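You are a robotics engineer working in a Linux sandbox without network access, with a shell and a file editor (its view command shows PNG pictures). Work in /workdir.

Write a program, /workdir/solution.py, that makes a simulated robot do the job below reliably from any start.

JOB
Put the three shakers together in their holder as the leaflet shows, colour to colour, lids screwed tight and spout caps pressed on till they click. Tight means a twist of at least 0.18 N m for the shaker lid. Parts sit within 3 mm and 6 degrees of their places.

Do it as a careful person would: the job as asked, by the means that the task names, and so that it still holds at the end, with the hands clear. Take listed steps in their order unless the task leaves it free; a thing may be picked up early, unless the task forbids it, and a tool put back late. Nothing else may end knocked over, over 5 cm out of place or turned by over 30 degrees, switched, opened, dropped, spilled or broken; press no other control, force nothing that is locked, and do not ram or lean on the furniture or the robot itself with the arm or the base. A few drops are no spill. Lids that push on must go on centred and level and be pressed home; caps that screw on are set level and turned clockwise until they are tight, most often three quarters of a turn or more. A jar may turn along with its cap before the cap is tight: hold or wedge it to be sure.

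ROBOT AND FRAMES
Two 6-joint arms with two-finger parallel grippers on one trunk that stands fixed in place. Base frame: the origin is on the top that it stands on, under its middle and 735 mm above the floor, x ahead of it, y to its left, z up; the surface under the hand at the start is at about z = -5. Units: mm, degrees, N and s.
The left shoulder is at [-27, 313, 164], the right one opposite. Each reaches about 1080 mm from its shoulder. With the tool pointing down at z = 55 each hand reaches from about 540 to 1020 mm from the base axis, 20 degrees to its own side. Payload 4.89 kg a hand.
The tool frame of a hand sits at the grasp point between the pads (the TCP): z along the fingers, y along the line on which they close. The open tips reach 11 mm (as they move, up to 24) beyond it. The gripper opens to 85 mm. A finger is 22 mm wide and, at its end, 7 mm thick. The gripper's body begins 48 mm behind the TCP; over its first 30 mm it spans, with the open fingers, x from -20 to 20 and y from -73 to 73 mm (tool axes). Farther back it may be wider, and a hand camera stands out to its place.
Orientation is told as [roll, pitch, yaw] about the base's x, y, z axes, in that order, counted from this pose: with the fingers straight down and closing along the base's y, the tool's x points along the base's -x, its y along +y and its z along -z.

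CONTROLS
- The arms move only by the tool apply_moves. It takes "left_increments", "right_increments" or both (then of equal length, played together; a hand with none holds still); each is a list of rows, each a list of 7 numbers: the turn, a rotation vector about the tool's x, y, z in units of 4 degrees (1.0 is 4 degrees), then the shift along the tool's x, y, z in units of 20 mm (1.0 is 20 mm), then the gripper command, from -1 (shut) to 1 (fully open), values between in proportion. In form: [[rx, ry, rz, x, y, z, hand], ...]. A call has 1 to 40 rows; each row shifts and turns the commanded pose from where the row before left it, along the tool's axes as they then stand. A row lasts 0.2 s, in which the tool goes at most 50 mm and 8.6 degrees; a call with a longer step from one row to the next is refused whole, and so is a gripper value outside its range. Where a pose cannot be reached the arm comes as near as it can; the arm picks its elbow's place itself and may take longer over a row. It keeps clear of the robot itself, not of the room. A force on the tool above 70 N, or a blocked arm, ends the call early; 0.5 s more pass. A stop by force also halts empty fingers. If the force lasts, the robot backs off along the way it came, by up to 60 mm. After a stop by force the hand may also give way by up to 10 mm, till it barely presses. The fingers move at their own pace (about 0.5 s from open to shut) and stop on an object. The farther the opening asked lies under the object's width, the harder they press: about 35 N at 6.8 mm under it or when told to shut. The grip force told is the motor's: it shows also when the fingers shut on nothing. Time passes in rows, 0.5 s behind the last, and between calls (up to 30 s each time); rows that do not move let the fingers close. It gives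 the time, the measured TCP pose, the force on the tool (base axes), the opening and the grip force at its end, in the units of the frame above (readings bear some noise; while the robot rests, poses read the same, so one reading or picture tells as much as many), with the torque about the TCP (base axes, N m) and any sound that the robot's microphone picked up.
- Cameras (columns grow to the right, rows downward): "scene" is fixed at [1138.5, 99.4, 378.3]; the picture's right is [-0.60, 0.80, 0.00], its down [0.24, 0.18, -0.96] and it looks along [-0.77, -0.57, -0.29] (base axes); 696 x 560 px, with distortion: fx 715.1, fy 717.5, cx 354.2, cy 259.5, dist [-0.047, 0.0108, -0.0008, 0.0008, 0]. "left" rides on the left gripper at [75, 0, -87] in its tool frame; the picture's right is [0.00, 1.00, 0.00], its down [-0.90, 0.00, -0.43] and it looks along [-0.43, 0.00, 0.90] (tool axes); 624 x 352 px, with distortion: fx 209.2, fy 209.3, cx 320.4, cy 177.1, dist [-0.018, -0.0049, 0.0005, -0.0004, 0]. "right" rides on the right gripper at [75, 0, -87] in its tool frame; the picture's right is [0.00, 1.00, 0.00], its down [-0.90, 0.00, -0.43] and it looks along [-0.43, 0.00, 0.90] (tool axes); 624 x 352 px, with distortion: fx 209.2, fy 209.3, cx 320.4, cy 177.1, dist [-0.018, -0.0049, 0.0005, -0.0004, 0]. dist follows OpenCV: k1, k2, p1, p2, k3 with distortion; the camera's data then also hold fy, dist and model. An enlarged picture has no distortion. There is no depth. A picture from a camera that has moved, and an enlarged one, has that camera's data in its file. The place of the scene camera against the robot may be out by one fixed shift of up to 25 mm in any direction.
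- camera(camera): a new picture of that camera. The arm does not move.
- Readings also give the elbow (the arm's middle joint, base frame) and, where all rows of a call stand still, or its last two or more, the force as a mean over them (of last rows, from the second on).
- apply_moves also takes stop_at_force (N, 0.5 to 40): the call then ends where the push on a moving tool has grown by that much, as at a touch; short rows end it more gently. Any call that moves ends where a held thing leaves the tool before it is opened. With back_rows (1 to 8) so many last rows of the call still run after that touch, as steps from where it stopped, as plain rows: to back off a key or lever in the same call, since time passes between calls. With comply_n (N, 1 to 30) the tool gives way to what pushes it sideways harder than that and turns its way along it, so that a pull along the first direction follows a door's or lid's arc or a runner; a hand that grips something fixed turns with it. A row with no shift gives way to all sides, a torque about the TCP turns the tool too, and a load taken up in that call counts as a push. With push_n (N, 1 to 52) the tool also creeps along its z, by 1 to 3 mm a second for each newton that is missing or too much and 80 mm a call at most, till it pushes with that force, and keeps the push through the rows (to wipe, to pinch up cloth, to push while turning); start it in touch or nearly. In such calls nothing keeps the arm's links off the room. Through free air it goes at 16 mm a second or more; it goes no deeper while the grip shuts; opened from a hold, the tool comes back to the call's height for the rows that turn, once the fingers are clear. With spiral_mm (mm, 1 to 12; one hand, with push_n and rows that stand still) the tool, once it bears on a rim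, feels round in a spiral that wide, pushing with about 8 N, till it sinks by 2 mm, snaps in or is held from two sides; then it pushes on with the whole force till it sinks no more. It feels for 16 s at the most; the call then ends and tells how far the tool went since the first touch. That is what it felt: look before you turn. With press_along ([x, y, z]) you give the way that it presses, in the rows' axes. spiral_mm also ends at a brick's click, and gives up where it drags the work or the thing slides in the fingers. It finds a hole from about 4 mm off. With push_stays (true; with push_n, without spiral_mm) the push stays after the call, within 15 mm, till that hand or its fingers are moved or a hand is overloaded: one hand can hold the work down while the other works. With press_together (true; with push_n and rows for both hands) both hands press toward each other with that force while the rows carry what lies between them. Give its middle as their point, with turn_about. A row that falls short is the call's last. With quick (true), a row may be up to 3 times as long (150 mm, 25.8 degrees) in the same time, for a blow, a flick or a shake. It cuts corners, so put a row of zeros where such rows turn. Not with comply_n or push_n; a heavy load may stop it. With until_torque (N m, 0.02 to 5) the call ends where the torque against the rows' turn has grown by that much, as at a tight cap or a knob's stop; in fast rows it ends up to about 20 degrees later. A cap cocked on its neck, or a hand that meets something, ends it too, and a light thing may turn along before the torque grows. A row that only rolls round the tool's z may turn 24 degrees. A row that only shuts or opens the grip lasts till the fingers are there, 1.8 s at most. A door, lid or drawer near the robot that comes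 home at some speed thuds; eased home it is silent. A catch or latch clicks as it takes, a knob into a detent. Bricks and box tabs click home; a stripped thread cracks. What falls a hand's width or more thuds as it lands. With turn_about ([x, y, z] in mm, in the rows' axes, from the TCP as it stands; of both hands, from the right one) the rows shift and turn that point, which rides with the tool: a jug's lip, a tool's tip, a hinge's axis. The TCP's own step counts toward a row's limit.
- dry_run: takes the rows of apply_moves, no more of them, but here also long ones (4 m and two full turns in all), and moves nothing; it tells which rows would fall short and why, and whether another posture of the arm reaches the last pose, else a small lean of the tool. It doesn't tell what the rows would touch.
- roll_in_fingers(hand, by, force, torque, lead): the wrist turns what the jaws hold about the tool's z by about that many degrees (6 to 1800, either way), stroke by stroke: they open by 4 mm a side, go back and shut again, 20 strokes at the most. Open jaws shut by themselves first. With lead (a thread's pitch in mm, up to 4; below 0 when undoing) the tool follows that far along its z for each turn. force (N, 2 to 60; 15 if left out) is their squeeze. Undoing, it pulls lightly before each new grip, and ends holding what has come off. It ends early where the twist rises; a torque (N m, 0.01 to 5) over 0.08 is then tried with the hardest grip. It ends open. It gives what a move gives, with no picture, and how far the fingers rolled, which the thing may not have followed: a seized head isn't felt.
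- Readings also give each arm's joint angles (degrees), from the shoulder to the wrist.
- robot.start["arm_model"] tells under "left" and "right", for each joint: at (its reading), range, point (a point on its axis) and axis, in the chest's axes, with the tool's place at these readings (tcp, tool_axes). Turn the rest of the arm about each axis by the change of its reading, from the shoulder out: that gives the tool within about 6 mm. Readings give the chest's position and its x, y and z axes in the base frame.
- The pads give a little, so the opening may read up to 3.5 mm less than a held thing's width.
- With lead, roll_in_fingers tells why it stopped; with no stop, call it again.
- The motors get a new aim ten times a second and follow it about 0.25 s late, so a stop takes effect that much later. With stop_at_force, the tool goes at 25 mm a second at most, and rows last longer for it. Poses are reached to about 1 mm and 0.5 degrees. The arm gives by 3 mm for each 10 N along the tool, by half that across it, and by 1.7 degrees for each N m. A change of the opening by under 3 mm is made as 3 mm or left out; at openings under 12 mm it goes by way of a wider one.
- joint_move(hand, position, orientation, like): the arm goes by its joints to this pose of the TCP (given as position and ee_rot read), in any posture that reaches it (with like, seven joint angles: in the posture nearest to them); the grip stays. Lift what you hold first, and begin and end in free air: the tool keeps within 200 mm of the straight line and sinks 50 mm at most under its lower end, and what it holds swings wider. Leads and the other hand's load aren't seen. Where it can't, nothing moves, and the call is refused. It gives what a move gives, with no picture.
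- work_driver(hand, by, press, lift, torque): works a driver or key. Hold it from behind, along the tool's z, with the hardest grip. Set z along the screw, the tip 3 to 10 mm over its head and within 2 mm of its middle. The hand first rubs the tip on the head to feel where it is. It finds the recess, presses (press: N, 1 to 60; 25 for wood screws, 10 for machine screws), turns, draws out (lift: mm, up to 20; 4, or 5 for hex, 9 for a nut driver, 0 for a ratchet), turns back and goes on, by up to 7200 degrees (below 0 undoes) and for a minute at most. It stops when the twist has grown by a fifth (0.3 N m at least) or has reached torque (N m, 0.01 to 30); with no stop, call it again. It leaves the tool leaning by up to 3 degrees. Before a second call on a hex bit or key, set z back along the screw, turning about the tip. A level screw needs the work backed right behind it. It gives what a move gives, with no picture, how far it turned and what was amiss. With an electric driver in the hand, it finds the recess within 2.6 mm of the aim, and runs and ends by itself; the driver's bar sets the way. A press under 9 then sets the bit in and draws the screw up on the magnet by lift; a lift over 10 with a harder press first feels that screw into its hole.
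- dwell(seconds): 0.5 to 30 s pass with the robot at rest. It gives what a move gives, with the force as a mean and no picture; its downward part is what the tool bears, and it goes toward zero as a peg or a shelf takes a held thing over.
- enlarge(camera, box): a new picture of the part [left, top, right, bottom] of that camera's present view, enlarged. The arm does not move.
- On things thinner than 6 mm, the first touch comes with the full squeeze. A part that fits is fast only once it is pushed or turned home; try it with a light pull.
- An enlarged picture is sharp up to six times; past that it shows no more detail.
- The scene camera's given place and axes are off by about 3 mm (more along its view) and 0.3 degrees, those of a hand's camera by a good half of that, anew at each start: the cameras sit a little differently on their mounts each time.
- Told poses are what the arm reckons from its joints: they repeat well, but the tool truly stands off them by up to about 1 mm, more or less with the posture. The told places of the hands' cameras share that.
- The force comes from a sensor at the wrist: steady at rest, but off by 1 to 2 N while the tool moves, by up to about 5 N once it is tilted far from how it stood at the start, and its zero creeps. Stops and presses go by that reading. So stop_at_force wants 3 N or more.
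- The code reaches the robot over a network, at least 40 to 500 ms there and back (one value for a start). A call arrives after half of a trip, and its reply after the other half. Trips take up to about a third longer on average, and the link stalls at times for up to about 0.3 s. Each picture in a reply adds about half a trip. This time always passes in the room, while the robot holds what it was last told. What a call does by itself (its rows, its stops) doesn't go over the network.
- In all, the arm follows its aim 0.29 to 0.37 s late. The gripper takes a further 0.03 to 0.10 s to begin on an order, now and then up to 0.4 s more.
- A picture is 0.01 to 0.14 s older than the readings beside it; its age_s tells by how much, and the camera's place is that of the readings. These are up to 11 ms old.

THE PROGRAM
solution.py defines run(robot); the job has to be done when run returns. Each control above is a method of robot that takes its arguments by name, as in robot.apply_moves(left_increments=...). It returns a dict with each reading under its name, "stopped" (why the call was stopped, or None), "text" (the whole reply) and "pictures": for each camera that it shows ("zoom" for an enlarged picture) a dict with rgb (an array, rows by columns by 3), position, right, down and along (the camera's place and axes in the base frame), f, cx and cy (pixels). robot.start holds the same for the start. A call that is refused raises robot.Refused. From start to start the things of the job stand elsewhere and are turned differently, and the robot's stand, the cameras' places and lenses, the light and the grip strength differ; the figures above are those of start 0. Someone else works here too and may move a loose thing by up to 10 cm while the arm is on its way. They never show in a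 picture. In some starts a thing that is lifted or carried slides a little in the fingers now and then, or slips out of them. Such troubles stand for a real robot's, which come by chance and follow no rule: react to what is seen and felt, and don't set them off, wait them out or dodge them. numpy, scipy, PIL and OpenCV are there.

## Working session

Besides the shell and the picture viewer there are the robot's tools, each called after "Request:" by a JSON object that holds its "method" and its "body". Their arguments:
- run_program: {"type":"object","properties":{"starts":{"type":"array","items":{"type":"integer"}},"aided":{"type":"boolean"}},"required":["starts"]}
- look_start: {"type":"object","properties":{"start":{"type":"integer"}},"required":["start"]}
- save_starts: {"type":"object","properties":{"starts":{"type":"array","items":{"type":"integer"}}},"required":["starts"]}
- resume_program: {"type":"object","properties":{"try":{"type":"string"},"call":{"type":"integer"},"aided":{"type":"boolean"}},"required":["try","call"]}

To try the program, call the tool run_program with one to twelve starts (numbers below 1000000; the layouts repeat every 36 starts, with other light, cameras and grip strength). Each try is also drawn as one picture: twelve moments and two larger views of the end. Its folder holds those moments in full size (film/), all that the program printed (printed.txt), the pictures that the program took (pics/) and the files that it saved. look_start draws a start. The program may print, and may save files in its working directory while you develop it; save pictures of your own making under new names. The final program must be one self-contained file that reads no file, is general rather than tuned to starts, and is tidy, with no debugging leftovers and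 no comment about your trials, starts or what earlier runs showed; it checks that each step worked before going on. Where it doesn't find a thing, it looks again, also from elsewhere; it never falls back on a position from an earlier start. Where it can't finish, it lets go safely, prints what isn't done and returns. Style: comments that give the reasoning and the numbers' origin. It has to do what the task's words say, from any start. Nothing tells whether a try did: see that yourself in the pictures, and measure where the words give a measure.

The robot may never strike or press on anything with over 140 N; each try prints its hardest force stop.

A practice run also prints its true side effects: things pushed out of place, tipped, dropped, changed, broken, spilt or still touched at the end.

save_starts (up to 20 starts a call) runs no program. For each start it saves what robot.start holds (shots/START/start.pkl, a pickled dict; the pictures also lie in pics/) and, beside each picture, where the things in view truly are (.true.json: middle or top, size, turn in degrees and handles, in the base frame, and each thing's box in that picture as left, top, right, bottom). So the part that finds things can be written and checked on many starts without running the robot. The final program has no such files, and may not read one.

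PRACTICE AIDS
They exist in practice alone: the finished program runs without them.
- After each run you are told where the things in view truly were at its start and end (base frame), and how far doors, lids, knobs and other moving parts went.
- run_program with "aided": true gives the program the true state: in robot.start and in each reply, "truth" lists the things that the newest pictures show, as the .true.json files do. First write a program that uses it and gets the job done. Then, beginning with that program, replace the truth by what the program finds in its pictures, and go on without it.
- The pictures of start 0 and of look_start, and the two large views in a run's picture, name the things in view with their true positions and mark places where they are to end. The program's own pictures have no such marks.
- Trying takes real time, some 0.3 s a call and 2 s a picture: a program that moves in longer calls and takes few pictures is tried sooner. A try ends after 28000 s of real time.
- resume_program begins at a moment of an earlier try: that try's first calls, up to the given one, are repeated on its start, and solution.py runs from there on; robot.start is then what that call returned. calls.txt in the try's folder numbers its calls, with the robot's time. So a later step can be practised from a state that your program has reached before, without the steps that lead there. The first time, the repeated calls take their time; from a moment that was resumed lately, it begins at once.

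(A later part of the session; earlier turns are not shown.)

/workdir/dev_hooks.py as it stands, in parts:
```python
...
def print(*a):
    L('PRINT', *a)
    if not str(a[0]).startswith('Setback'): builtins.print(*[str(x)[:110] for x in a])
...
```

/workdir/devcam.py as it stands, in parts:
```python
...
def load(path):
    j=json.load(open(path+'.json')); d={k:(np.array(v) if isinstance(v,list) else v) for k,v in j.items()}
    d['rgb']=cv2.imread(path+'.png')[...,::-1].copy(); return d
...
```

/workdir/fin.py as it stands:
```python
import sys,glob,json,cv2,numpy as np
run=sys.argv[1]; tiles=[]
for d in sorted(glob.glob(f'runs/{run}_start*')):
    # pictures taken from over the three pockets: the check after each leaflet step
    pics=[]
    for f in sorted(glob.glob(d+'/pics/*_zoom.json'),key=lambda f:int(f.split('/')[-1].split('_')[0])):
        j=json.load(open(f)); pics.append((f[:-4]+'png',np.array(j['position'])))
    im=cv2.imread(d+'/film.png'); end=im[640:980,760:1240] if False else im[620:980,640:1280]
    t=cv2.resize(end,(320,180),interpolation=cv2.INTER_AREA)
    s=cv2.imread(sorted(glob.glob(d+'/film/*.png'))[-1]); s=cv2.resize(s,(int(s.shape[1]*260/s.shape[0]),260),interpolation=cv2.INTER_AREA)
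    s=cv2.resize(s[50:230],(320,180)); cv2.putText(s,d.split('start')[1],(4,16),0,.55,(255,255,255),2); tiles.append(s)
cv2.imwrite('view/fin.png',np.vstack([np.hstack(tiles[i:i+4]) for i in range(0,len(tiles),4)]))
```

Request:
{"method": "run_program", "body": {"starts": [245,246,247,249,251,222,225,229,231,233,236,250]}}

```text
start 245: the program ran to its end; ended at 876 s after 521 calls; force stops 0; side effects: none; picture: runs/030_start245/film.png
truly, at the start (base frame, mm): shaker bottle middle [319.0, -514.0, 55.0], turned 177.0 degrees; mixing cage middle [811.0, -278.0, 12.0], turned -65.0 degrees; shaker bottle middle [637.0, -444.0, 55.0], turned -148.0 degrees; mixing cage middle [490.0, -466.0, 12.0], turned -127.0 degrees; shaker bottle middle [228.0, -503.0, 55.0], turned 179.0 degrees; mixing cage middle [239.0, -590.0, 12.0], turned 168.0 degrees; shaker lid middle [777.0, -553.0, 13.0], turned -180.0 degrees; spout cap middle [383.0, -441.0, 5.0], turned 53.0 degrees; shaker lid middle [291.0, -424.0, 13.0], turned 160.0 degrees; spout cap middle [737.0, -354.0, 5.0], turned -163.0 degrees; shaker lid middle [724.0, -447.0, 13.0], turned 161.0 degrees; spout cap middle [486.0, -390.0, 5.0], turned 66.0 degrees; leaflet middle [490.0, -751.0, 128.0], turned 178.0 degrees
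truly, at the end (base frame, mm): shaker bottle middle [604.0, -550.0, 61.0], turned 88.0 degrees; shaker bottle middle [515.0, -550.0, 61.0], turned -92.0 degrees; mixing cage middle [604.0, -550.0, 120.0], turned -130.0 degrees; shaker bottle middle [427.0, -550.0, 61.0], turned 178.0 degrees; shaker lid middle [604.0, -550.0, 126.0], turned -3.0 degrees; spout cap middle [604.0, -550.0, 138.0], turned 53.0 degrees; shaker lid middle [515.0, -550.0, 126.0], turned -24.0 degrees; spout cap middle [515.0, -550.0, 138.0], turned -163.0 degrees; shaker lid middle [427.0, -550.0, 126.0], turned -40.0 degrees; spout cap middle [427.0, -550.0, 138.0], turned 64.0 degrees; leaflet middle [490.0, -751.0, 128.0], turned 178.0 degrees; whisk middle [853.0, -575.0, 59.0], turned -180.0 degrees; post sleeve middle [853.0, -525.0, 60.0], turned -180.0 degrees
All three shakers are put together.

start 246: the program ran to its end; ended at 772 s after 548 calls; force stops 0; side effects: none; picture: runs/030_start246/film.png
truly, at the start (base frame, mm): shaker bottle middle [389.0, -284.0, 55.0], turned 93.0 degrees; mixing cage middle [398.0, -386.0, 12.0], turned -52.0 degrees; shaker bottle middle [513.0, -306.0, 55.0], turned 45.0 degrees; mixing cage middle [543.0, -609.0, 12.0], turned -116.0 degrees; shaker bottle middle [294.0, -509.0, 55.0], turned 80.0 degrees; mixing cage middle [249.0, -645.0, 12.0], turned -82.0 degrees; shaker lid middle [792.0, -412.0, 13.0], turned 64.0 degrees; spout cap middle [767.0, -549.0, 5.0], turned -89.0 degrees; shaker lid middle [303.0, -408.0, 13.0], turned -23.0 degrees; spout cap middle [683.0, -597.0, 5.0], turned -13.0 degrees; shaker lid middle [527.0, -464.0, 13.0], turned 117.0 degrees; spout cap middle [668.0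, -406.0, 5.0], turned 1.0 degrees; leaflet middle [457.0, -796.0, 128.0], turned -178.0 degrees
truly, at the end (base frame, mm): shaker bottle middle [604.0, -550.0, 61.0], turned 89.0 degrees; mixing cage middle [604.0, -550.0, 120.0], turned -53.0 degrees; shaker bottle middle [516.0, -550.0, 61.0], turned -1.0 degrees; mixing cage middle [516.0, -549.0, 120.0], turned -122.0 degrees; shaker bottle middle [428.0, -550.0, 61.0], turned 89.0 degrees; shaker lid middle [604.0, -550.0, 125.0], turned -137.0 degrees; spout cap middle [604.0, -550.0, 138.0], turned -92.0 degrees; shaker lid middle [516.0, -550.0, 125.0], turned 149.0 degrees; spout cap middle [516.0, -550.0, 138.0], turned -12.0 degrees; shaker lid middle [428.0, -550.0, 126.0], turned -36.0 degrees; spout cap middle [428.0, -550.0, 138.0], turned 1.0 degrees; leaflet middle [457.0, -796.0, 128.0], turned -178.0 degrees; whisk middle [853.0, -575.0, 59.0], turned -180.0 degrees
All three shakers are put together.

start 247: the program ran to its end; ended at 834 s after 581 calls; force stops 0; side effects: none; picture: runs/030_start247/film.png
truly, at the start (base frame, mm): shaker bottle middle [396.0, -465.0, 55.0], turned 109.0 degrees; mixing cage middle [603.0, -368.0, 12.0], turned -175.0 degrees; shaker bottle middle [843.0, -428.0, 55.0], turned -6.0 degrees; mixing cage middle [674.0, -562.0, 12.0], turned -87.0 degrees; shaker bottle middle [304.0, -545.0, 55.0], turned -69.0 degrees; mixing cage middle [511.0, -302.0, 12.0], turned 117.0 degrees; shaker lid middle [838.0, -309.0, 13.0], turned -115.0 degrees; spout cap middle [681.0, -392.0, 5.0], turned 78.0 degrees; shaker lid middle [391.0, -253.0, 13.0], turned 152.0 degrees; spout cap middle [542.0, -377.0, 5.0], turned -163.0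 degrees; shaker lid middle [812.0, -554.0, 13.0], turned -151.0 degrees; spout cap middle [500.0, -433.0, 5.0], turned -169.0 degrees; leaflet middle [588.0, -751.0, 128.0], turned 176.0 degrees
truly, at the end (base frame, mm): shaker bottle middle [653.0, -500.0, 61.0], turned 88.0 degrees; mixing cage middle [654.0, -500.0, 120.0], turned -178.0 degrees; shaker bottle middle [565.0, -500.0, 61.0], turned -2.0 degrees; mixing cage middle [565.0, -499.0, 120.0], turned -88.0 degrees; shaker bottle middle [477.0, -500.0, 61.0], turned -2.0 degrees; mixing cage middle [478.0, -499.0, 120.0], turned 115.0 degrees; shaker lid middle [653.0, -500.0, 125.0], turned 88.0 degrees; spout cap middle [653.0, -500.0, 138.0], turned 78.0 degrees; shaker lid middle [565.0, -500.0, 125.0], turned -35.0 degrees; spout cap middle [565.0, -500.0, 138.0], turned -163.0 degrees; shaker lid middle [477.0, -500.0, 126.0], turned 25.0 degrees; spout cap middle [477.0, -500.0, 138.0], turned -167.0 degrees; leaflet middle [588.0, -751.0, 128.0], turned 176.0 degrees; whisk middle [903.0, -525.0, 59.0], turned -180.0 degrees; post sleeve middle [903.0, -475.0, 60.0], turned -180.0 degrees
All three shakers are put together.

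start 249: the program ran to its end; ended at 800 s after 551 calls; force stops 0; side effects: none; picture: runs/030_start249/film.png
truly, at the start (base frame, mm): shaker bottle middle [387.0, -554.0, 55.0], turned -179.0 degrees; mixing cage middle [769.0, -594.0, 12.0], turned 124.0 degrees; shaker bottle middle [786.0, -515.0, 55.0], turned 13.0 degrees; mixing cage middle [868.0, -307.0, 12.0], turned -60.0 degrees; shaker bottle middle [300.0, -568.0, 55.0], turned 92.0 degrees; mixing cage middle [474.0, -375.0, 12.0], turned -38.0 degrees; shaker lid middle [777.0, -278.0, 13.0], turned 143.0 degrees; spout cap middle [705.0, -338.0, 5.0], turned -110.0 degrees; shaker lid middle [369.0, -461.0, 13.0], turned -160.0 degrees; spout cap middle [582.0, -480.0, 5.0], turned -11.0 degrees; shaker lid middle [563.0, -406.0, 13.0], turned -29.0 degrees; spout cap middle [350.0, -656.0, 5.0], turned -126.0 degrees
truly, at the end (base frame, mm): shaker bottle middle [653.0, -550.0, 61.0], turned 178.0 degrees; mixing cage middle [566.0, -549.0, 120.0], turned 111.0 degrees; shaker bottle middle [565.0, -550.0, 61.0], turned -2.0 degrees; mixing cage middle [477.0, -550.0, 120.0], turned -63.0 degrees; shaker bottle middle [477.0, -550.0, 61.0], turned 88.0 degrees; mixing cage middle [654.0, -550.0, 120.0], turned -39.0 degrees; shaker lid middle [653.0, -550.0, 125.0], turned -59.0 degrees; spout cap middle [653.0, -550.0, 138.0], turned -109.0 degrees; shaker lid middle [565.0, -550.0, 125.0], turned 9.0 degrees; spout cap middle [565.0, -550.0, 138.0], turned -9.0 degrees; shaker lid middle [477.0, -550.0, 125.0], turned 131.0 degrees; spout cap middle [477.0, -550.0, 138.0], turned -127.0 degrees; leaflet middle [618.0, -768.0, 128.0], turned 175.0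 degrees
All three shakers are put together.

start 251: the program ran to its end; ended at 871 s after 562 calls; force stops 0; side effects: none; picture: runs/030_start251/film.png
truly, at the start (base frame, mm): shaker bottle middle [366.0, -525.0, 55.0], turned 175.0 degrees; mixing cage middle [535.0, -289.0, 12.0], turned -166.0 degrees; shaker bottle middle [768.0, -556.0, 55.0], turned -101.0 degrees; mixing cage middle [673.0, -305.0, 12.0], turned -132.0 degrees; shaker bottle middle [433.0, -335.0, 55.0], turned -93.0 degrees; mixing cage middle [543.0, -559.0, 12.0], turned -26.0 degrees; shaker lid middle [898.0, -371.0, 13.0], turned -94.0 degrees; spout cap middle [325.0, -322.0, 5.0], turned 115.0 degrees; shaker lid middle [660.0, -391.0, 13.0], turned -165.0 degrees; spout cap middle [824.0, -311.0, 5.0], turned -138.0 degrees; shaker lid middle [845.0, -484.0, 13.0], turned -175.0 degrees; spout cap middle [565.0, -387.0, 5.0], turned -33.0 degrees; leaflet middle [656.0, -718.0, 128.0], turned -176.0 degrees
truly, at the end (base frame, mm): shaker bottle middle [703.0, -500.0, 61.0], turned 178.0 degrees; mixing cage middle [704.0, -499.0, 120.0], turned -163.0 degrees; shaker bottle middle [615.0, -500.0, 61.0], turned -92.0 degrees; mixing cage middle [615.0, -499.0, 120.0], turned -129.0 degrees; shaker bottle middle [527.0, -500.0, 61.0], turned -92.0 degrees; mixing cage middle [528.0, -500.0, 120.0], turned -60.0 degrees; shaker lid middle [703.0, -500.0, 126.0], turned 111.0 degrees; spout cap middle [703.0, -500.0, 138.0], turned 116.0 degrees; shaker lid middle [615.0, -500.0, 125.0], turned 7.0 degrees; spout cap middle [615.0, -500.0, 138.0], turned -137.0 degrees; shaker lid middle [527.0, -500.0, 125.0], turned -31.0 degrees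; spout cap middle [527.0, -500.0, 138.0], turned -33.0 degrees; leaflet middle [656.0, -718.0, 128.0], turned -176.0 degrees; whisk middle [953.0, -525.0, 59.0], turned -180.0 degrees
All three shakers are put together.

start 222: the program ran to its end; ended at 905 s after 560 calls; force stops 0; side effects: none; picture: runs/030_start222/film.png
truly, at the start (base frame, mm): shaker bottle middle [646.0, -389.0, 55.0], turned 14.0 degrees; mixing cage middle [722.0, -318.0, 12.0], turned -12.0 degrees; shaker bottle middle [843.0, -478.0, 55.0], turned 140.0 degrees; mixing cage middle [721.0, -235.0, 12.0], turned -40.0 degrees; shaker bottle middle [346.0, -541.0, 55.0], turned -4.0 degrees; mixing cage middle [325.0, -335.0, 12.0], turned -24.0 degrees; shaker lid middle [951.0, -365.0, 13.0], turned -90.0 degrees; spout cap middle [556.0, -429.0, 5.0], turned 10.0 degrees; shaker lid middle [561.0, -338.0, 13.0], turned 24.0 degrees; spout cap middle [566.0, -261.0, 5.0], turned 101.0 degrees; shaker lid middle [727.0, -403.0, 13.0], turned -92.0 degrees; spout cap middle [840.0, -404.0, 5.0], turned 163.0 degrees; leaflet middle [608.0, -751.0, 128.0], turned 162.0 degrees
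truly, at the end (base frame, mm): shaker bottle middle [703.0, -500.0, 61.0], turned -2.0 degrees; shaker bottle middle [615.0, -500.0, 61.0], turned 88.0 degrees; shaker bottle middle [528.0, -500.0, 61.0], turned -1.0 degrees; mixing cage middle [703.0, -499.0, 120.0], turned -26.0 degrees; shaker lid middle [703.0, -500.0, 126.0], turned 87.0 degrees; spout cap middle [703.0, -500.0, 138.0], turned 10.0 degrees; shaker lid middle [615.0, -500.0, 125.0], turned -164.0 degrees; spout cap middle [615.0, -500.0, 138.0], turned 101.0 degrees; shaker lid middle [528.0, -500.0, 126.0], turned 99.0 degrees; spout cap middle [528.0, -500.0, 138.0], turned 163.0 degrees; leaflet middle [608.0, -751.0, 128.0], turned 162.0 degrees; whisk middle [953.0, -525.0, 59.0], turned -180.0 degrees
All three shakers are put together.

start 225: the program ran to its end; ended at 877 s after 561 calls; force stops 0; side effects: none; picture: runs/030_start225/film.png
truly, at the start (base frame, mm): shaker bottle middle [478.0, -378.0, 55.0], turned -168.0 degrees; mixing cage middle [363.0, -405.0, 12.0], turned 94.0 degrees; shaker bottle middle [720.0, -558.0, 55.0], turned 164.0 degrees; mixing cage middle [572.0, -405.0, 12.0], turned -155.0 degrees; shaker bottle middle [255.0, -505.0, 55.0], turned -88.0 degrees; mixing cage middle [293.0, -380.0, 12.0], turned 136.0 degrees; shaker lid middle [834.0, -444.0, 13.0], turned 72.0 degrees; spout cap middle [324.0, -575.0, 5.0], turned -7.0 degrees; shaker lid middle [394.0, -549.0, 13.0], turned -137.0 degrees; spout cap middle [667.0, -427.0, 5.0], turned 133.0 degrees; shaker lid middle [848.0, -338.0, 13.0], turned -90.0 degrees; spout cap middle [541.0, -232.0, 5.0], turned 36.0 degrees; leaflet middle [561.0, -735.0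, 128.0], turned -174.0 degrees
truly, at the end (base frame, mm): shaker bottle middle [653.0, -500.0, 61.0], turned 88.0 degrees; mixing cage middle [565.0, -500.0, 120.0], turned 93.0 degrees; shaker bottle middle [566.0, -500.0, 61.0], turned 179.0 degrees; mixing cage middle [653.0, -500.0, 120.0], turned -171.0 degrees; shaker bottle middle [478.0, -499.0, 61.0], turned -90.0 degrees; mixing cage middle [478.0, -500.0, 120.0], turned 136.0 degrees; shaker lid middle [653.0, -500.0, 125.0], turned -116.0 degrees; spout cap middle [653.0, -500.0, 138.0], turned -8.0 degrees; shaker lid middle [566.0, -500.0, 125.0], turned 35.0 degrees; spout cap middle [566.0, -500.0, 138.0], turned 133.0 degrees; shaker lid middle [478.0, -499.0, 126.0], turned 117.0 degrees; spout cap middle [478.0, -499.0, 138.0], turned 36.0 degrees; leaflet middle [561.0, -735.0, 128.0], turned -174.0 degrees
All three shakers are put together.

start 229: the program ran to its end; ended at 1009 s after 638 calls; force stops 0; side effects: none; picture: runs/030_start229/film.png
truly, at the start (base frame, mm): shaker bottle middle [415.0, -477.0, 55.0], turned 156.0 degrees; mixing cage middle [686.0, -308.0, 12.0], turned 46.0 degrees; shaker bottle middle [897.0, -630.0, 55.0], turned 9.0 degrees; mixing cage middle [762.0, -275.0, 12.0], turned -23.0 degrees; shaker bottle middle [323.0, -496.0, 55.0], turned 10.0 degrees; mixing cage middle [481.0, -242.0, 12.0], turned -158.0 degrees; shaker lid middle [704.0, -411.0, 13.0], turned 6.0 degrees; spout cap middle [608.0, -260.0, 5.0], turned -103.0 degrees; shaker lid middle [360.0, -384.0, 13.0], turned -64.0 degrees; spout cap middle [828.0, -248.0, 5.0], turned -157.0 degrees; shaker lid middle [823.0, -409.0, 13.0], turned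 -139.0 degrees; spout cap middle [492.0, -337.0, 5.0], turned -126.0 degrees; leaflet middle [557.0, -723.0, 128.0], turned -167.0 degrees
truly, at the end (base frame, mm): shaker bottle middle [703.0, -500.0, 61.0], turned 178.0 degrees; shaker bottle middle [615.0, -500.0, 61.0], turned 88.0 degrees; mixing cage middle [527.0, -500.0, 120.0], turned -30.0 degrees; shaker bottle middle [527.0, -500.0, 61.0], turned -2.0 degrees; mixing cage middle [615.0, -500.0, 120.0], turned -161.0 degrees; shaker lid middle [703.0, -500.0, 126.0], turned -179.0 degrees; spout cap middle [703.0, -500.0, 138.0], turned -102.0 degrees; shaker lid middle [615.0, -500.0, 126.0], turned 80.0 degrees; spout cap middle [615.0, -500.0, 138.0], turned -158.0 degrees; shaker lid middle [527.0, -500.0, 125.0], turned 31.0 degrees; spout cap middle [527.0, -500.0, 138.0], turned -125.0 degrees; leaflet middle [557.0, -723.0, 128.0], turned -167.0 degrees
Setback: the white cage is not where it was
Setback: the green lid does not show in the fingers as it was taken
All three shakers are put together.

start 231: the program ran to its end; ended at 1280 s after 763 calls; force stops 0; side effects: none; picture: runs/030_start231/film.png
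truly, at the start (base frame, mm): shaker bottle middle [389.0, -343.0, 55.0], turned 136.0 degrees; mixing cage middle [750.0, -641.0, 12.0], turned 19.0 degrees; shaker bottle middle [871.0, -600.0, 55.0], turned 133.0 degrees; mixing cage middle [783.0, -443.0, 12.0], turned -138.0 degrees; shaker bottle middle [337.0, -524.0, 55.0], turned 162.0 degrees; mixing cage middle [501.0, -473.0, 12.0], turned 155.0 degrees; shaker lid middle [791.0, -263.0, 13.0], turned 4.0 degrees; spout cap middle [649.0, -602.0, 5.0], turned -117.0 degrees; shaker lid middle [543.0, -354.0, 13.0], turned 149.0 degrees; spout cap middle [664.0, -429.0, 5.0], turned -87.0 degrees; shaker lid middle [715.0, -365.0, 13.0], turned 10.0 degrees; spout cap middle [460.0, -618.0, 5.0], turned 17.0 degrees; leaflet middle [620.0, -800.0, 128.0], turned -176.0 degrees
truly, at the end (base frame, mm): shaker bottle middle [703.0, -550.0, 61.0], turned 178.0 degrees; mixing cage middle [703.0, -551.0, 120.0], turned 16.0 degrees; shaker bottle middle [615.0, -550.0, 61.0], turned 88.0 degrees; mixing cage middle [615.0, -550.0, 120.0], turned -139.0 degrees; shaker bottle middle [527.0, -550.0, 61.0], turned 178.0 degrees; mixing cage middle [527.0, -549.0, 120.0], turned 153.0 degrees; shaker lid middle [703.0, -550.0, 126.0], turned 166.0 degrees; spout cap middle [703.0, -550.0, 138.0], turned 90.0 degrees; shaker lid middle [615.0, -550.0, 126.0], turned -35.0 degrees; spout cap middle [615.0, -550.0, 138.0], turned -86.0 degrees; shaker lid middle [527.0, -550.0, 126.0], turned 157.0 degrees; spout cap middle [527.0, -550.0, 138.0], turned 17.0 degrees; leaflet middle [620.0, -800.0, 128.0], turned -176.0 degrees
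Setback: a move was stopped in row 11 (right hand): the held thing left the tool
Setback: a move was stopped in row 8 (right hand): the held thing left the tool
All three shakers are put together.

start 233: the program ran to its end; ended at 878 s after 514 calls; force stops 0; side effects: none; picture: runs/030_start233/film.png
truly, at the start (base frame, mm): shaker bottle middle [451.0, -416.0, 55.0], turned -2.0 degrees; mixing cage middle [340.0, -332.0, 12.0], turned 93.0 degrees; shaker bottle middle [762.0, -302.0, 55.0], turned -66.0 degrees; mixing cage middle [596.0, -408.0, 12.0], turned 100.0 degrees; shaker bottle middle [314.0, -505.0, 55.0], turned 21.0 degrees; mixing cage middle [504.0, -230.0, 12.0], turned -65.0 degrees; shaker lid middle [659.0, -303.0, 13.0], turned 26.0 degrees; spout cap middle [859.0, -448.0, 5.0], turned -126.0 degrees; shaker lid middle [577.0, -268.0, 13.0], turned 93.0 degrees; spout cap middle [775.0, -389.0, 5.0], turned -136.0 degrees; shaker lid middle [698.0, -410.0, 13.0], turned -60.0 degrees; spout cap middle [869.0, -258.0, 5.0], turned -156.0 degrees; leaflet middle [590.0, -702.0, 128.0], turned -179.0 degrees
truly, at the end (base frame, mm): shaker bottle middle [704.0, -500.0, 61.0], turned -1.0 degrees; mixing cage middle [528.0, -499.0, 120.0], turned 96.0 degrees; shaker bottle middle [614.0, -500.0, 61.0], turned -90.0 degrees; mixing cage middle [703.0, -499.0, 120.0], turned 94.0 degrees; shaker bottle middle [527.0, -499.0, 61.0], turned -1.0 degrees; mixing cage middle [614.0, -499.0, 120.0], turned -65.0 degrees; shaker lid middle [704.0, -500.0, 126.0], turned -128.0 degrees; spout cap middle [704.0, -500.0, 138.0], turned -121.0 degrees; shaker lid middle [614.0, -500.0, 125.0], turned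 -75.0 degrees; spout cap middle [614.0, -500.0, 138.0], turned -135.0 degrees; shaker lid middle [527.0, -499.0, 126.0], turned 147.0 degrees; spout cap middle [527.0, -499.0, 138.0], turned -156.0 degrees; leaflet middle [590.0, -702.0, 128.0], turned -179.0 degrees; whisk middle [953.0, -525.0, 59.0], turned -180.0 degrees
All three shakers are put together.

start 236: the program ran to its end; ended at 836 s after 564 calls; force stops 0; side effects: none; picture: runs/030_start236/film.png
truly, at the start (base frame, mm): shaker bottle middle [338.0, -601.0, 55.0], turned 72.0 degrees; mixing cage middle [462.0, -610.0, 12.0], turned 14.0 degrees; shaker bottle middle [781.0, -563.0, 55.0], turned 134.0 degrees; mixing cage middle [452.0, -384.0, 12.0], turned -3.0 degrees; shaker bottle middle [449.0, -260.0, 55.0], turned -54.0 degrees; mixing cage middle [415.0, -451.0, 12.0], turned -95.0 degrees; shaker lid middle [826.0, -404.0, 13.0], turned 102.0 degrees; spout cap middle [597.0, -312.0, 5.0], turned 173.0 degrees; shaker lid middle [493.0, -466.0, 13.0], turned -23.0 degrees; spout cap middle [790.0, -489.0, 5.0], turned -73.0 degrees; shaker lid middle [710.0, -473.0, 13.0], turned -28.0 degrees; spout cap middle [602.0, -482.0, 5.0], turned 138.0 degrees; leaflet middle [601.0, -763.0, 128.0], turned 180.0 degrees
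truly, at the end (base frame, mm): shaker bottle middle [653.0, -550.0, 61.0], turned 88.0 degrees; mixing cage middle [476.0, -551.0, 120.0], turned -19.0 degrees; shaker bottle middle [565.0, -550.0, 61.0], turned 89.0 degrees; mixing cage middle [566.0, -551.0, 120.0], turned -4.0 degrees; shaker bottle middle [477.0, -550.0, 61.0], turned -92.0 degrees; mixing cage middle [653.0, -550.0, 120.0], turned -98.0 degrees; shaker lid middle [653.0, -550.0, 125.0], turned -102.0 degrees; spout cap middle [653.0, -550.0, 138.0], turned 173.0 degrees; shaker lid middle [565.0, -550.0, 125.0], turned 180.0 degrees; spout cap middle [565.0, -550.0, 138.0], turned -73.0 degrees; shaker lid middle [477.0, -550.0, 125.0], turned 146.0 degrees; spout cap middle [477.0, -550.0, 138.0], turned 138.0 degrees; leaflet middle [601.0, -763.0, 128.0], turned 180.0 degrees
All three shakers are put together.

start 250: the program ran to its end; ended at 955 s after 606 calls; force stops 0; side effects: none; picture: runs/030_start250/film.png
truly, at the start (base frame, mm): shaker bottle middle [334.0, -502.0, 55.0], turned -177.0 degrees; mixing cage middle [606.0, -334.0, 12.0], turned -39.0 degrees; shaker bottle middle [775.0, -441.0, 55.0], turned 0.0 degrees; mixing cage middle [773.0, -567.0, 12.0], turned -177.0 degrees; shaker bottle middle [496.0, -253.0, 55.0], turned -87.0 degrees; mixing cage middle [273.0, -231.0, 12.0], turned 166.0 degrees; shaker lid middle [760.0, -302.0, 13.0], turned -57.0 degrees; spout cap middle [321.0, -580.0, 5.0], turned 62.0 degrees; shaker lid middle [409.0, -349.0, 13.0], turned -120.0 degrees; spout cap middle [508.0, -365.0, 5.0], turned -25.0 degrees; shaker lid middle [702.0, -526.0, 13.0], turned 171.0 degrees; spout cap middle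 [280.0, -399.0, 5.0], turned -45.0 degrees; leaflet middle [513.0, -733.0, 128.0], turned -177.0 degrees
truly, at the end (base frame, mm): shaker bottle middle [603.0, -500.0, 61.0], turned 178.0 degrees; mixing cage middle [603.0, -500.0, 120.0], turned -49.0 degrees; shaker bottle middle [515.0, -500.0, 61.0], turned -2.0 degrees; mixing cage middle [515.0, -501.0, 120.0], turned 180.0 degrees; shaker bottle middle [427.0, -500.0, 61.0], turned -92.0 degrees; mixing cage middle [427.0, -499.0, 120.0], turned 164.0 degrees; shaker lid middle [603.0, -500.0, 126.0], turned 105.0 degrees; spout cap middle [603.0, -500.0, 138.0], turned 62.0 degrees; shaker lid middle [515.0, -500.0, 125.0], turned 54.0 degrees; spout cap middle [515.0, -500.0, 138.0], turned -48.0 degrees; shaker lid middle [427.0, -500.0, 125.0], turned -15.0 degrees; spout cap middle [427.0, -500.0, 138.0], turned -45.0 degrees; leaflet middle [513.0, -733.0, 128.0], turned -177.0 degrees
Setback: the green cap does not show in the fingers as it was taken
All three shakers are put together.
```

```bash
cd /workdir && md5sum solution.py && python3 fin.py 030; ls view/fin.png; ls runs | grep '^030'
```

```text
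9c0d769a67b0f8db2f07ea781fd0e85e  solution.py
view/fin.png
030_start222
030_start225
030_start229
030_start231
030_start233
030_start236
030_start245
030_start246
030_start247
030_start249
030_start250
030_start251
```

View /workdir/view/fin.png

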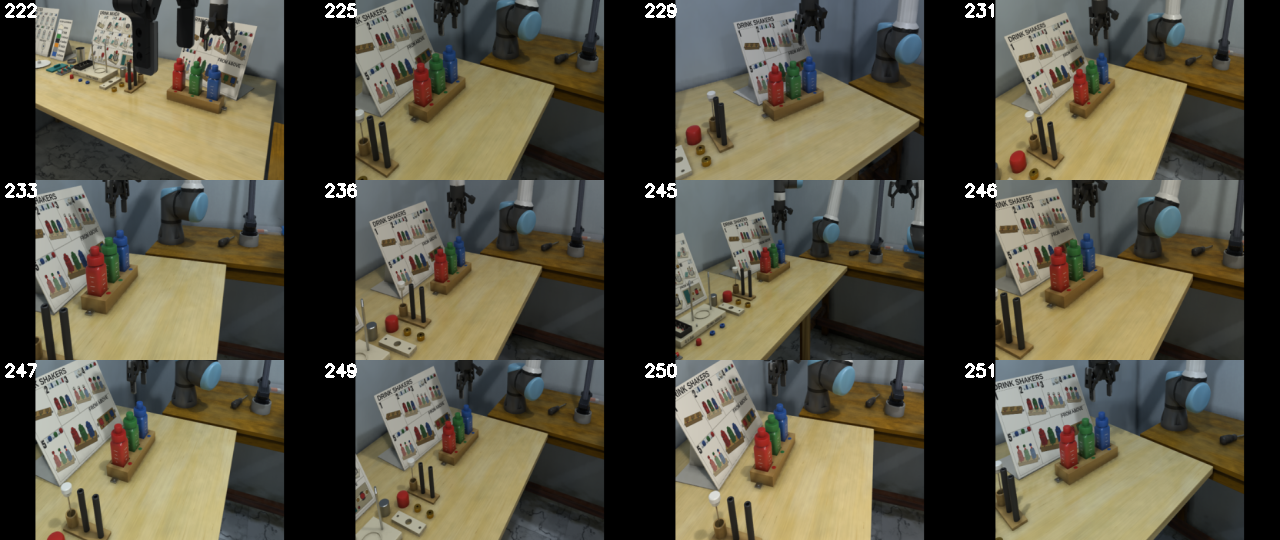

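```bash
cd /workdir && cat fin.py; for s in 245 246 222 229; do echo == $s; cat runs/030_start$s/printed.txt | tail -20; ls runs/030_start$s/pics | grep -c zoom; done
```

```text
import sys,glob,json,cv2,numpy as np
run=sys.argv[1]; tiles=[]
for d in sorted(glob.glob(f'runs/{run}_start*')):
    # pictures taken from over the three pockets: the check after each leaflet step
    pics=[]
    for f in sorted(glob.glob(d+'/pics/*_zoom.json'),key=lambda f:int(f.split('/')[-1].split('_')[0])):
        j=json.load(open(f)); pics.append((f[:-4]+'png',np.array(j['position'])))
    im=cv2.imread(d+'/film.png'); end=im[640:980,760:1240] if False else im[620:980,640:1280]
    t=cv2.resize(end,(320,180),interpolation=cv2.INTER_AREA)
    s=cv2.imread(sorted(glob.glob(d+'/film/*.png'))[-1]); s=cv2.resize(s,(int(s.shape[1]*260/s.shape[0]),260),interpolation=cv2.INTER_AREA)
    s=cv2.resize(s[50:230],(320,180)); cv2.putText(s,d.split('start')[1],(4,16),0,.55,(255,255,255),2); tiles.append(s)
cv2.imwrite('view/fin.png',np.vstack([np.hstack(tiles[i:i+4]) for i in range(0,len(tiles),4)]))
== 245
All three shakers are put together.
236
== 246
All three shakers are put together.
250
== 222
All three shakers are put together.
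252
== 229
Setback: the white cage is not where it was
Setback: the green lid does not show in the fingers as it was taken
All three shakers are put together.
292
```

```bash
cd /workdir && cat > /tmp/cg.py <<'E'
import glob,json,cv2,numpy as np
rows=[]
for s in (245,246,222,229):
    d=f'runs/030_start{s}'
    L=[]
    for f in sorted(glob.glob(d+'/pics/*_zoom.json'),key=lambda f:int(f.split('/')[-1].split('_')[0])):
        p=np.array(json.load(open(f))['position'])
        if abs(p[2]-288)<8: L.append((f,p))
    print(s,[(f.split('/')[-1][:4],p.round().tolist()) for f,p in L])
    t=[]
    for f,p in L[:12]:
        im=cv2.resize(cv2.imread(f[:-4]+'png'),(160,160),interpolation=cv2.INTER_AREA)
        cv2.putText(im,f'{s}/'+f.split('/')[-1][:3],(2,12),0,.4,(255,255,255),1); t.append(im)
    while len(t)<12: t.append(np.zeros((160,160,3),np.uint8))
    rows.append(np.hstack(t))
cv2.imwrite('view/cg030.png',np.vstack(rows))
E
python3 /tmp/cg.py
```

```text
245 [('220_', [605.0, -475.0, 288.0]), ('221_', [605.0, -475.0, 288.0]), ('225_', [516.0, -475.0, 288.0]), ('226_', [516.0, -475.0, 288.0]), ('229_', [429.0, -474.0, 288.0]), ('230_', [429.0, -474.0, 288.0]), ('293_', [456.0, -501.0, 282.0]), ('302_', [604.0, -475.0, 288.0]), ('303_', [604.0, -475.0, 288.0]), ('304_', [604.0, -475.0, 288.0]), ('307_', [517.0, -475.0, 288.0]), ('308_', [517.0, -475.0, 288.0]), ('309_', [517.0, -475.0, 288.0]), ('313_', [429.0, -475.0, 288.0]), ('314_', [429.0, -475.0, 288.0]), ('315_', [429.0, -475.0, 288.0]), ('331_', [488.0, -456.0, 286.0]), ('454_', [604.0, -475.0, 288.0]), ('455_', [604.0, -475.0, 288.0]), ('458_', [517.0, -475.0, 288.0]), ('459_', [517.0, -475.0, 288.0]), ('462_', [428.0, -475.0, 289.0]), ('463_', [428.0, -475.0, 289.0]), ('566_', [605.0, -474.0, 287.0]), ('569_',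 [517.0, -475.0, 288.0]), ('572_', [428.0, -475.0, 288.0])]
246 [('216_', [602.0, -474.0, 289.0]), ('217_', [602.0, -474.0, 289.0]), ('220_', [514.0, -475.0, 288.0]), ('221_', [514.0, -475.0, 288.0]), ('224_', [426.0, -474.0, 288.0]), ('225_', [426.0, -474.0, 288.0]), ('310_', [603.0, -474.0, 287.0]), ('311_', [603.0, -474.0, 287.0]), ('312_', [603.0, -474.0, 287.0]), ('315_', [514.0, -475.0, 289.0]), ('316_', [514.0, -475.0, 289.0]), ('317_', [514.0, -475.0, 289.0]), ('320_', [426.0, -475.0, 289.0]), ('321_', [426.0, -475.0, 289.0]), ('322_', [426.0, -475.0, 289.0]), ('339_', [501.0, -451.0, 288.0]), ('467_', [603.0, -474.0, 289.0]), ('468_', [603.0, -474.0, 289.0]), ('471_', [515.0, -474.0, 288.0]), ('472_', [515.0, -474.0, 288.0]), ('475_', [426.0, -475.0, 288.0]), ('476_', [426.0, -475.0, 288.0]), ('589_', [602.0, -474.0, 288.0]), ('592_', [515.0, -473.0, 288.0]), ('595_', [426.0, -474.0, 288.0])]
222 [('130_', [516.0, -513.0, 291.0]), ('133_', [253.0, -302.0, 291.0]), ('137_', [553.0, -150.0, 291.0]), ('238_', [705.0, -425.0, 288.0]), ('239_', [705.0, -425.0, 288.0]), ('242_', [617.0, -426.0, 288.0]), ('243_', [617.0, -426.0, 288.0]), ('246_', [527.0, -425.0, 288.0]), ('247_', [527.0, -425.0, 288.0]), ('336_', [705.0, -426.0, 288.0]), ('337_', [705.0, -426.0, 288.0]), ('338_', [705.0, -426.0, 288.0]), ('341_', [615.0, -425.0, 288.0]), ('342_', [615.0, -425.0, 288.0]), ('343_', [616.0, -425.0, 288.0]), ('346_', [528.0, -425.0, 288.0]), ('347_', [528.0, -425.0, 288.0]), ('348_', [528.0, -425.0, 288.0]), ('491_', [705.0, -426.0, 289.0]), ('492_', [705.0, -426.0, 289.0]), ('495_', [617.0, -424.0, 287.0]), ('496_', [617.0, -424.0, 287.0]), ('499_', [527.0, -426.0, 288.0]), ('500_', [528.0, -426.0, 288.0]), ('605_', [704.0, -424.0, 287.0]), ('608_', [616.0, -426.0, 289.0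]), ('611_', [528.0, -425.0, 288.0])]
229 [('183_', [701.0, -426.0, 288.0]), ('184_', [701.0, -426.0, 288.0]), ('187_', [612.0, -425.0, 288.0]), ('188_', [612.0, -425.0, 288.0]), ('192_', [525.0, -425.0, 288.0]), ('193_', [525.0, -425.0, 288.0]), ('232_', [701.0, -425.0, 288.0]), ('233_', [701.0, -425.0, 288.0]), ('234_', [701.0, -425.0, 288.0]), ('237_', [612.0, -425.0, 288.0]), ('238_', [612.0, -425.0, 288.0]), ('241_', [525.0, -426.0, 288.0]), ('242_', [525.0, -426.0, 288.0]), ('342_', [701.0, -424.0, 288.0]), ('343_', [701.0, -424.0, 288.0]), ('344_', [701.0, -424.0, 288.0]), ('347_', [613.0, -426.0, 288.0]), ('348_', [613.0, -426.0, 288.0]), ('349_', [613.0, -426.0, 288.0]), ('352_', [524.0, -425.0, 288.0]), ('353_', [524.0, -425.0, 288.0]), ('354_', [524.0, -425.0, 288.0]), ('382_', [701.0, -425.0, 288.0]), ('383_', [701.0, -425.0, 288.0]), ('384_', [701.0, -425.0, 288.0]), ('387_', [613.0, -425.0, 288.0]), ('388_', [613.0, -425.0, 288.0]), ('389_', [613.0, -425.0, 288.0]), ('392_', [524.0, -426.0, 289.0]), ('393_', [524.0, -426.0, 289.0]), ('394_', [524.0, -426.0, 289.0]), ('564_', [701.0, -425.0, 288.0]), ('565_', [701.0, -425.0, 288.0]), ('568_', [612.0, -425.0, 288.0]), ('569_', [612.0, -425.0, 288.0]), ('572_', [525.0, -426.0, 288.0]), ('574_', [525.0, -426.0, 288.0]), ('684_', [701.0, -425.0, 289.0]), ('687_', [613.0, -425.0, 288.0]), ('690_', [525.0, -425.0, 288.0])]
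```

View /workdir/view/cg030.png

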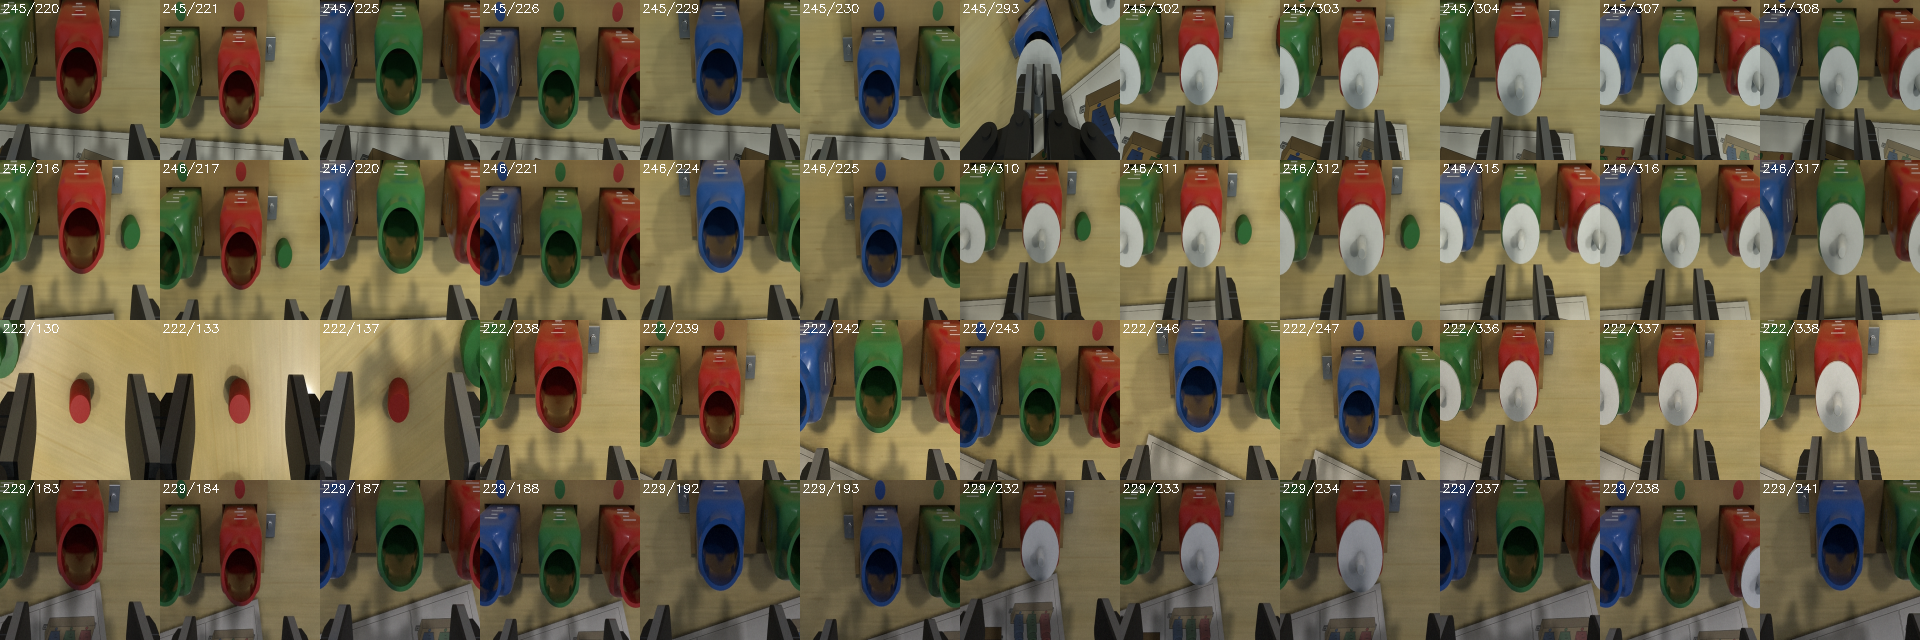

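```bash
cd /workdir && python3 - <<'E'
import cv2,numpy as np
sel={245:(302,307,313),246:(310,315,320),222:(336,341,346),229:(382,387,392)}
rows=[]
for s,ns in sel.items():
    t=[]
    for n in ns:
        im=cv2.imread(f'runs/030_start{s}/pics/{n:03d}_zoom.png'); im=cv2.resize(im,(420,236),interpolation=cv2.INTER_AREA)
        cv2.putText(im,f'{s}/{n}',(2,14),0,.5,(255,255,255),1); t.append(im)
    rows.append(np.hstack(t))
cv2.imwrite('view/cg030b.png',np.vstack(rows))
E
```

```text
(no output)
```

View /workdir/view/cg030b.png

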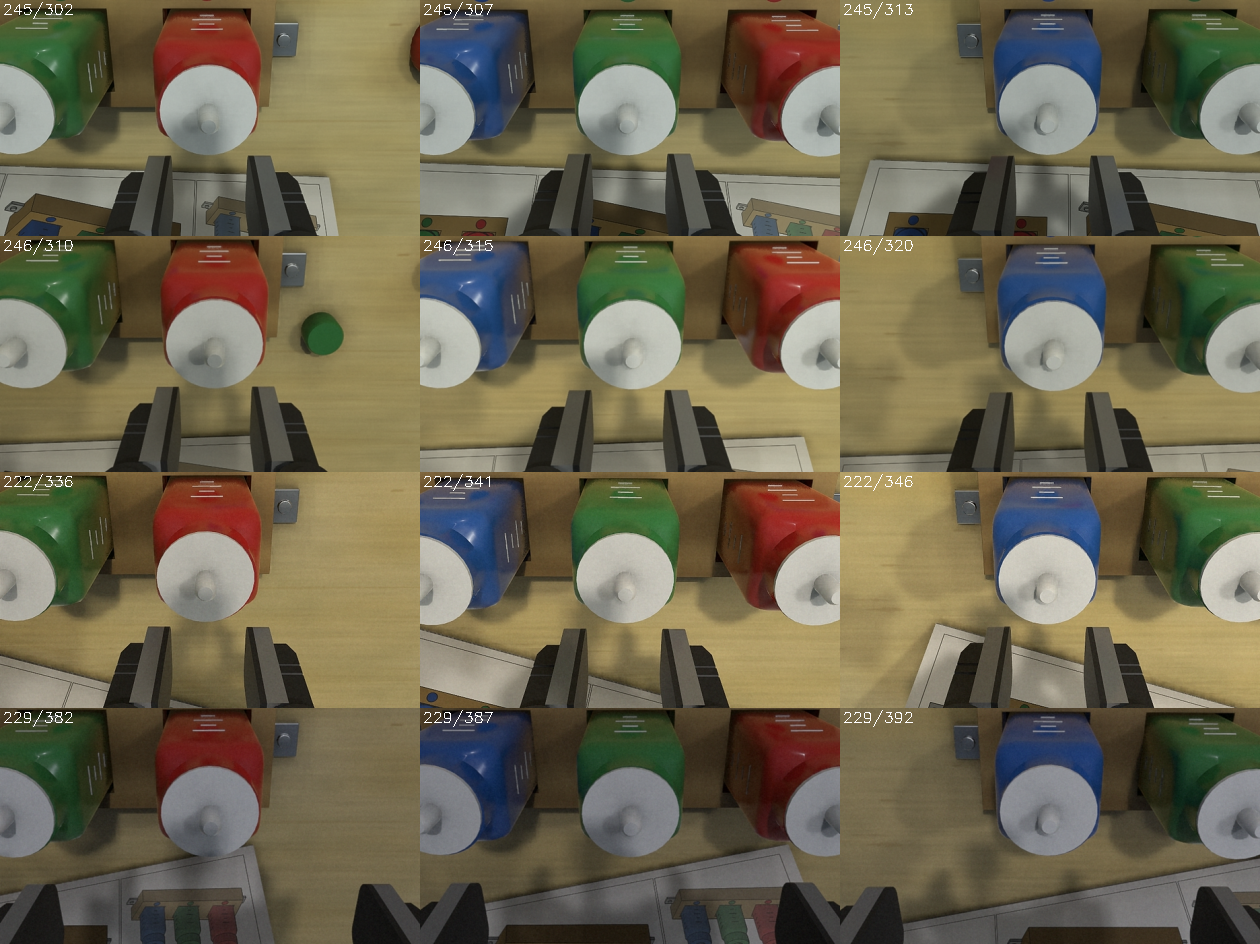

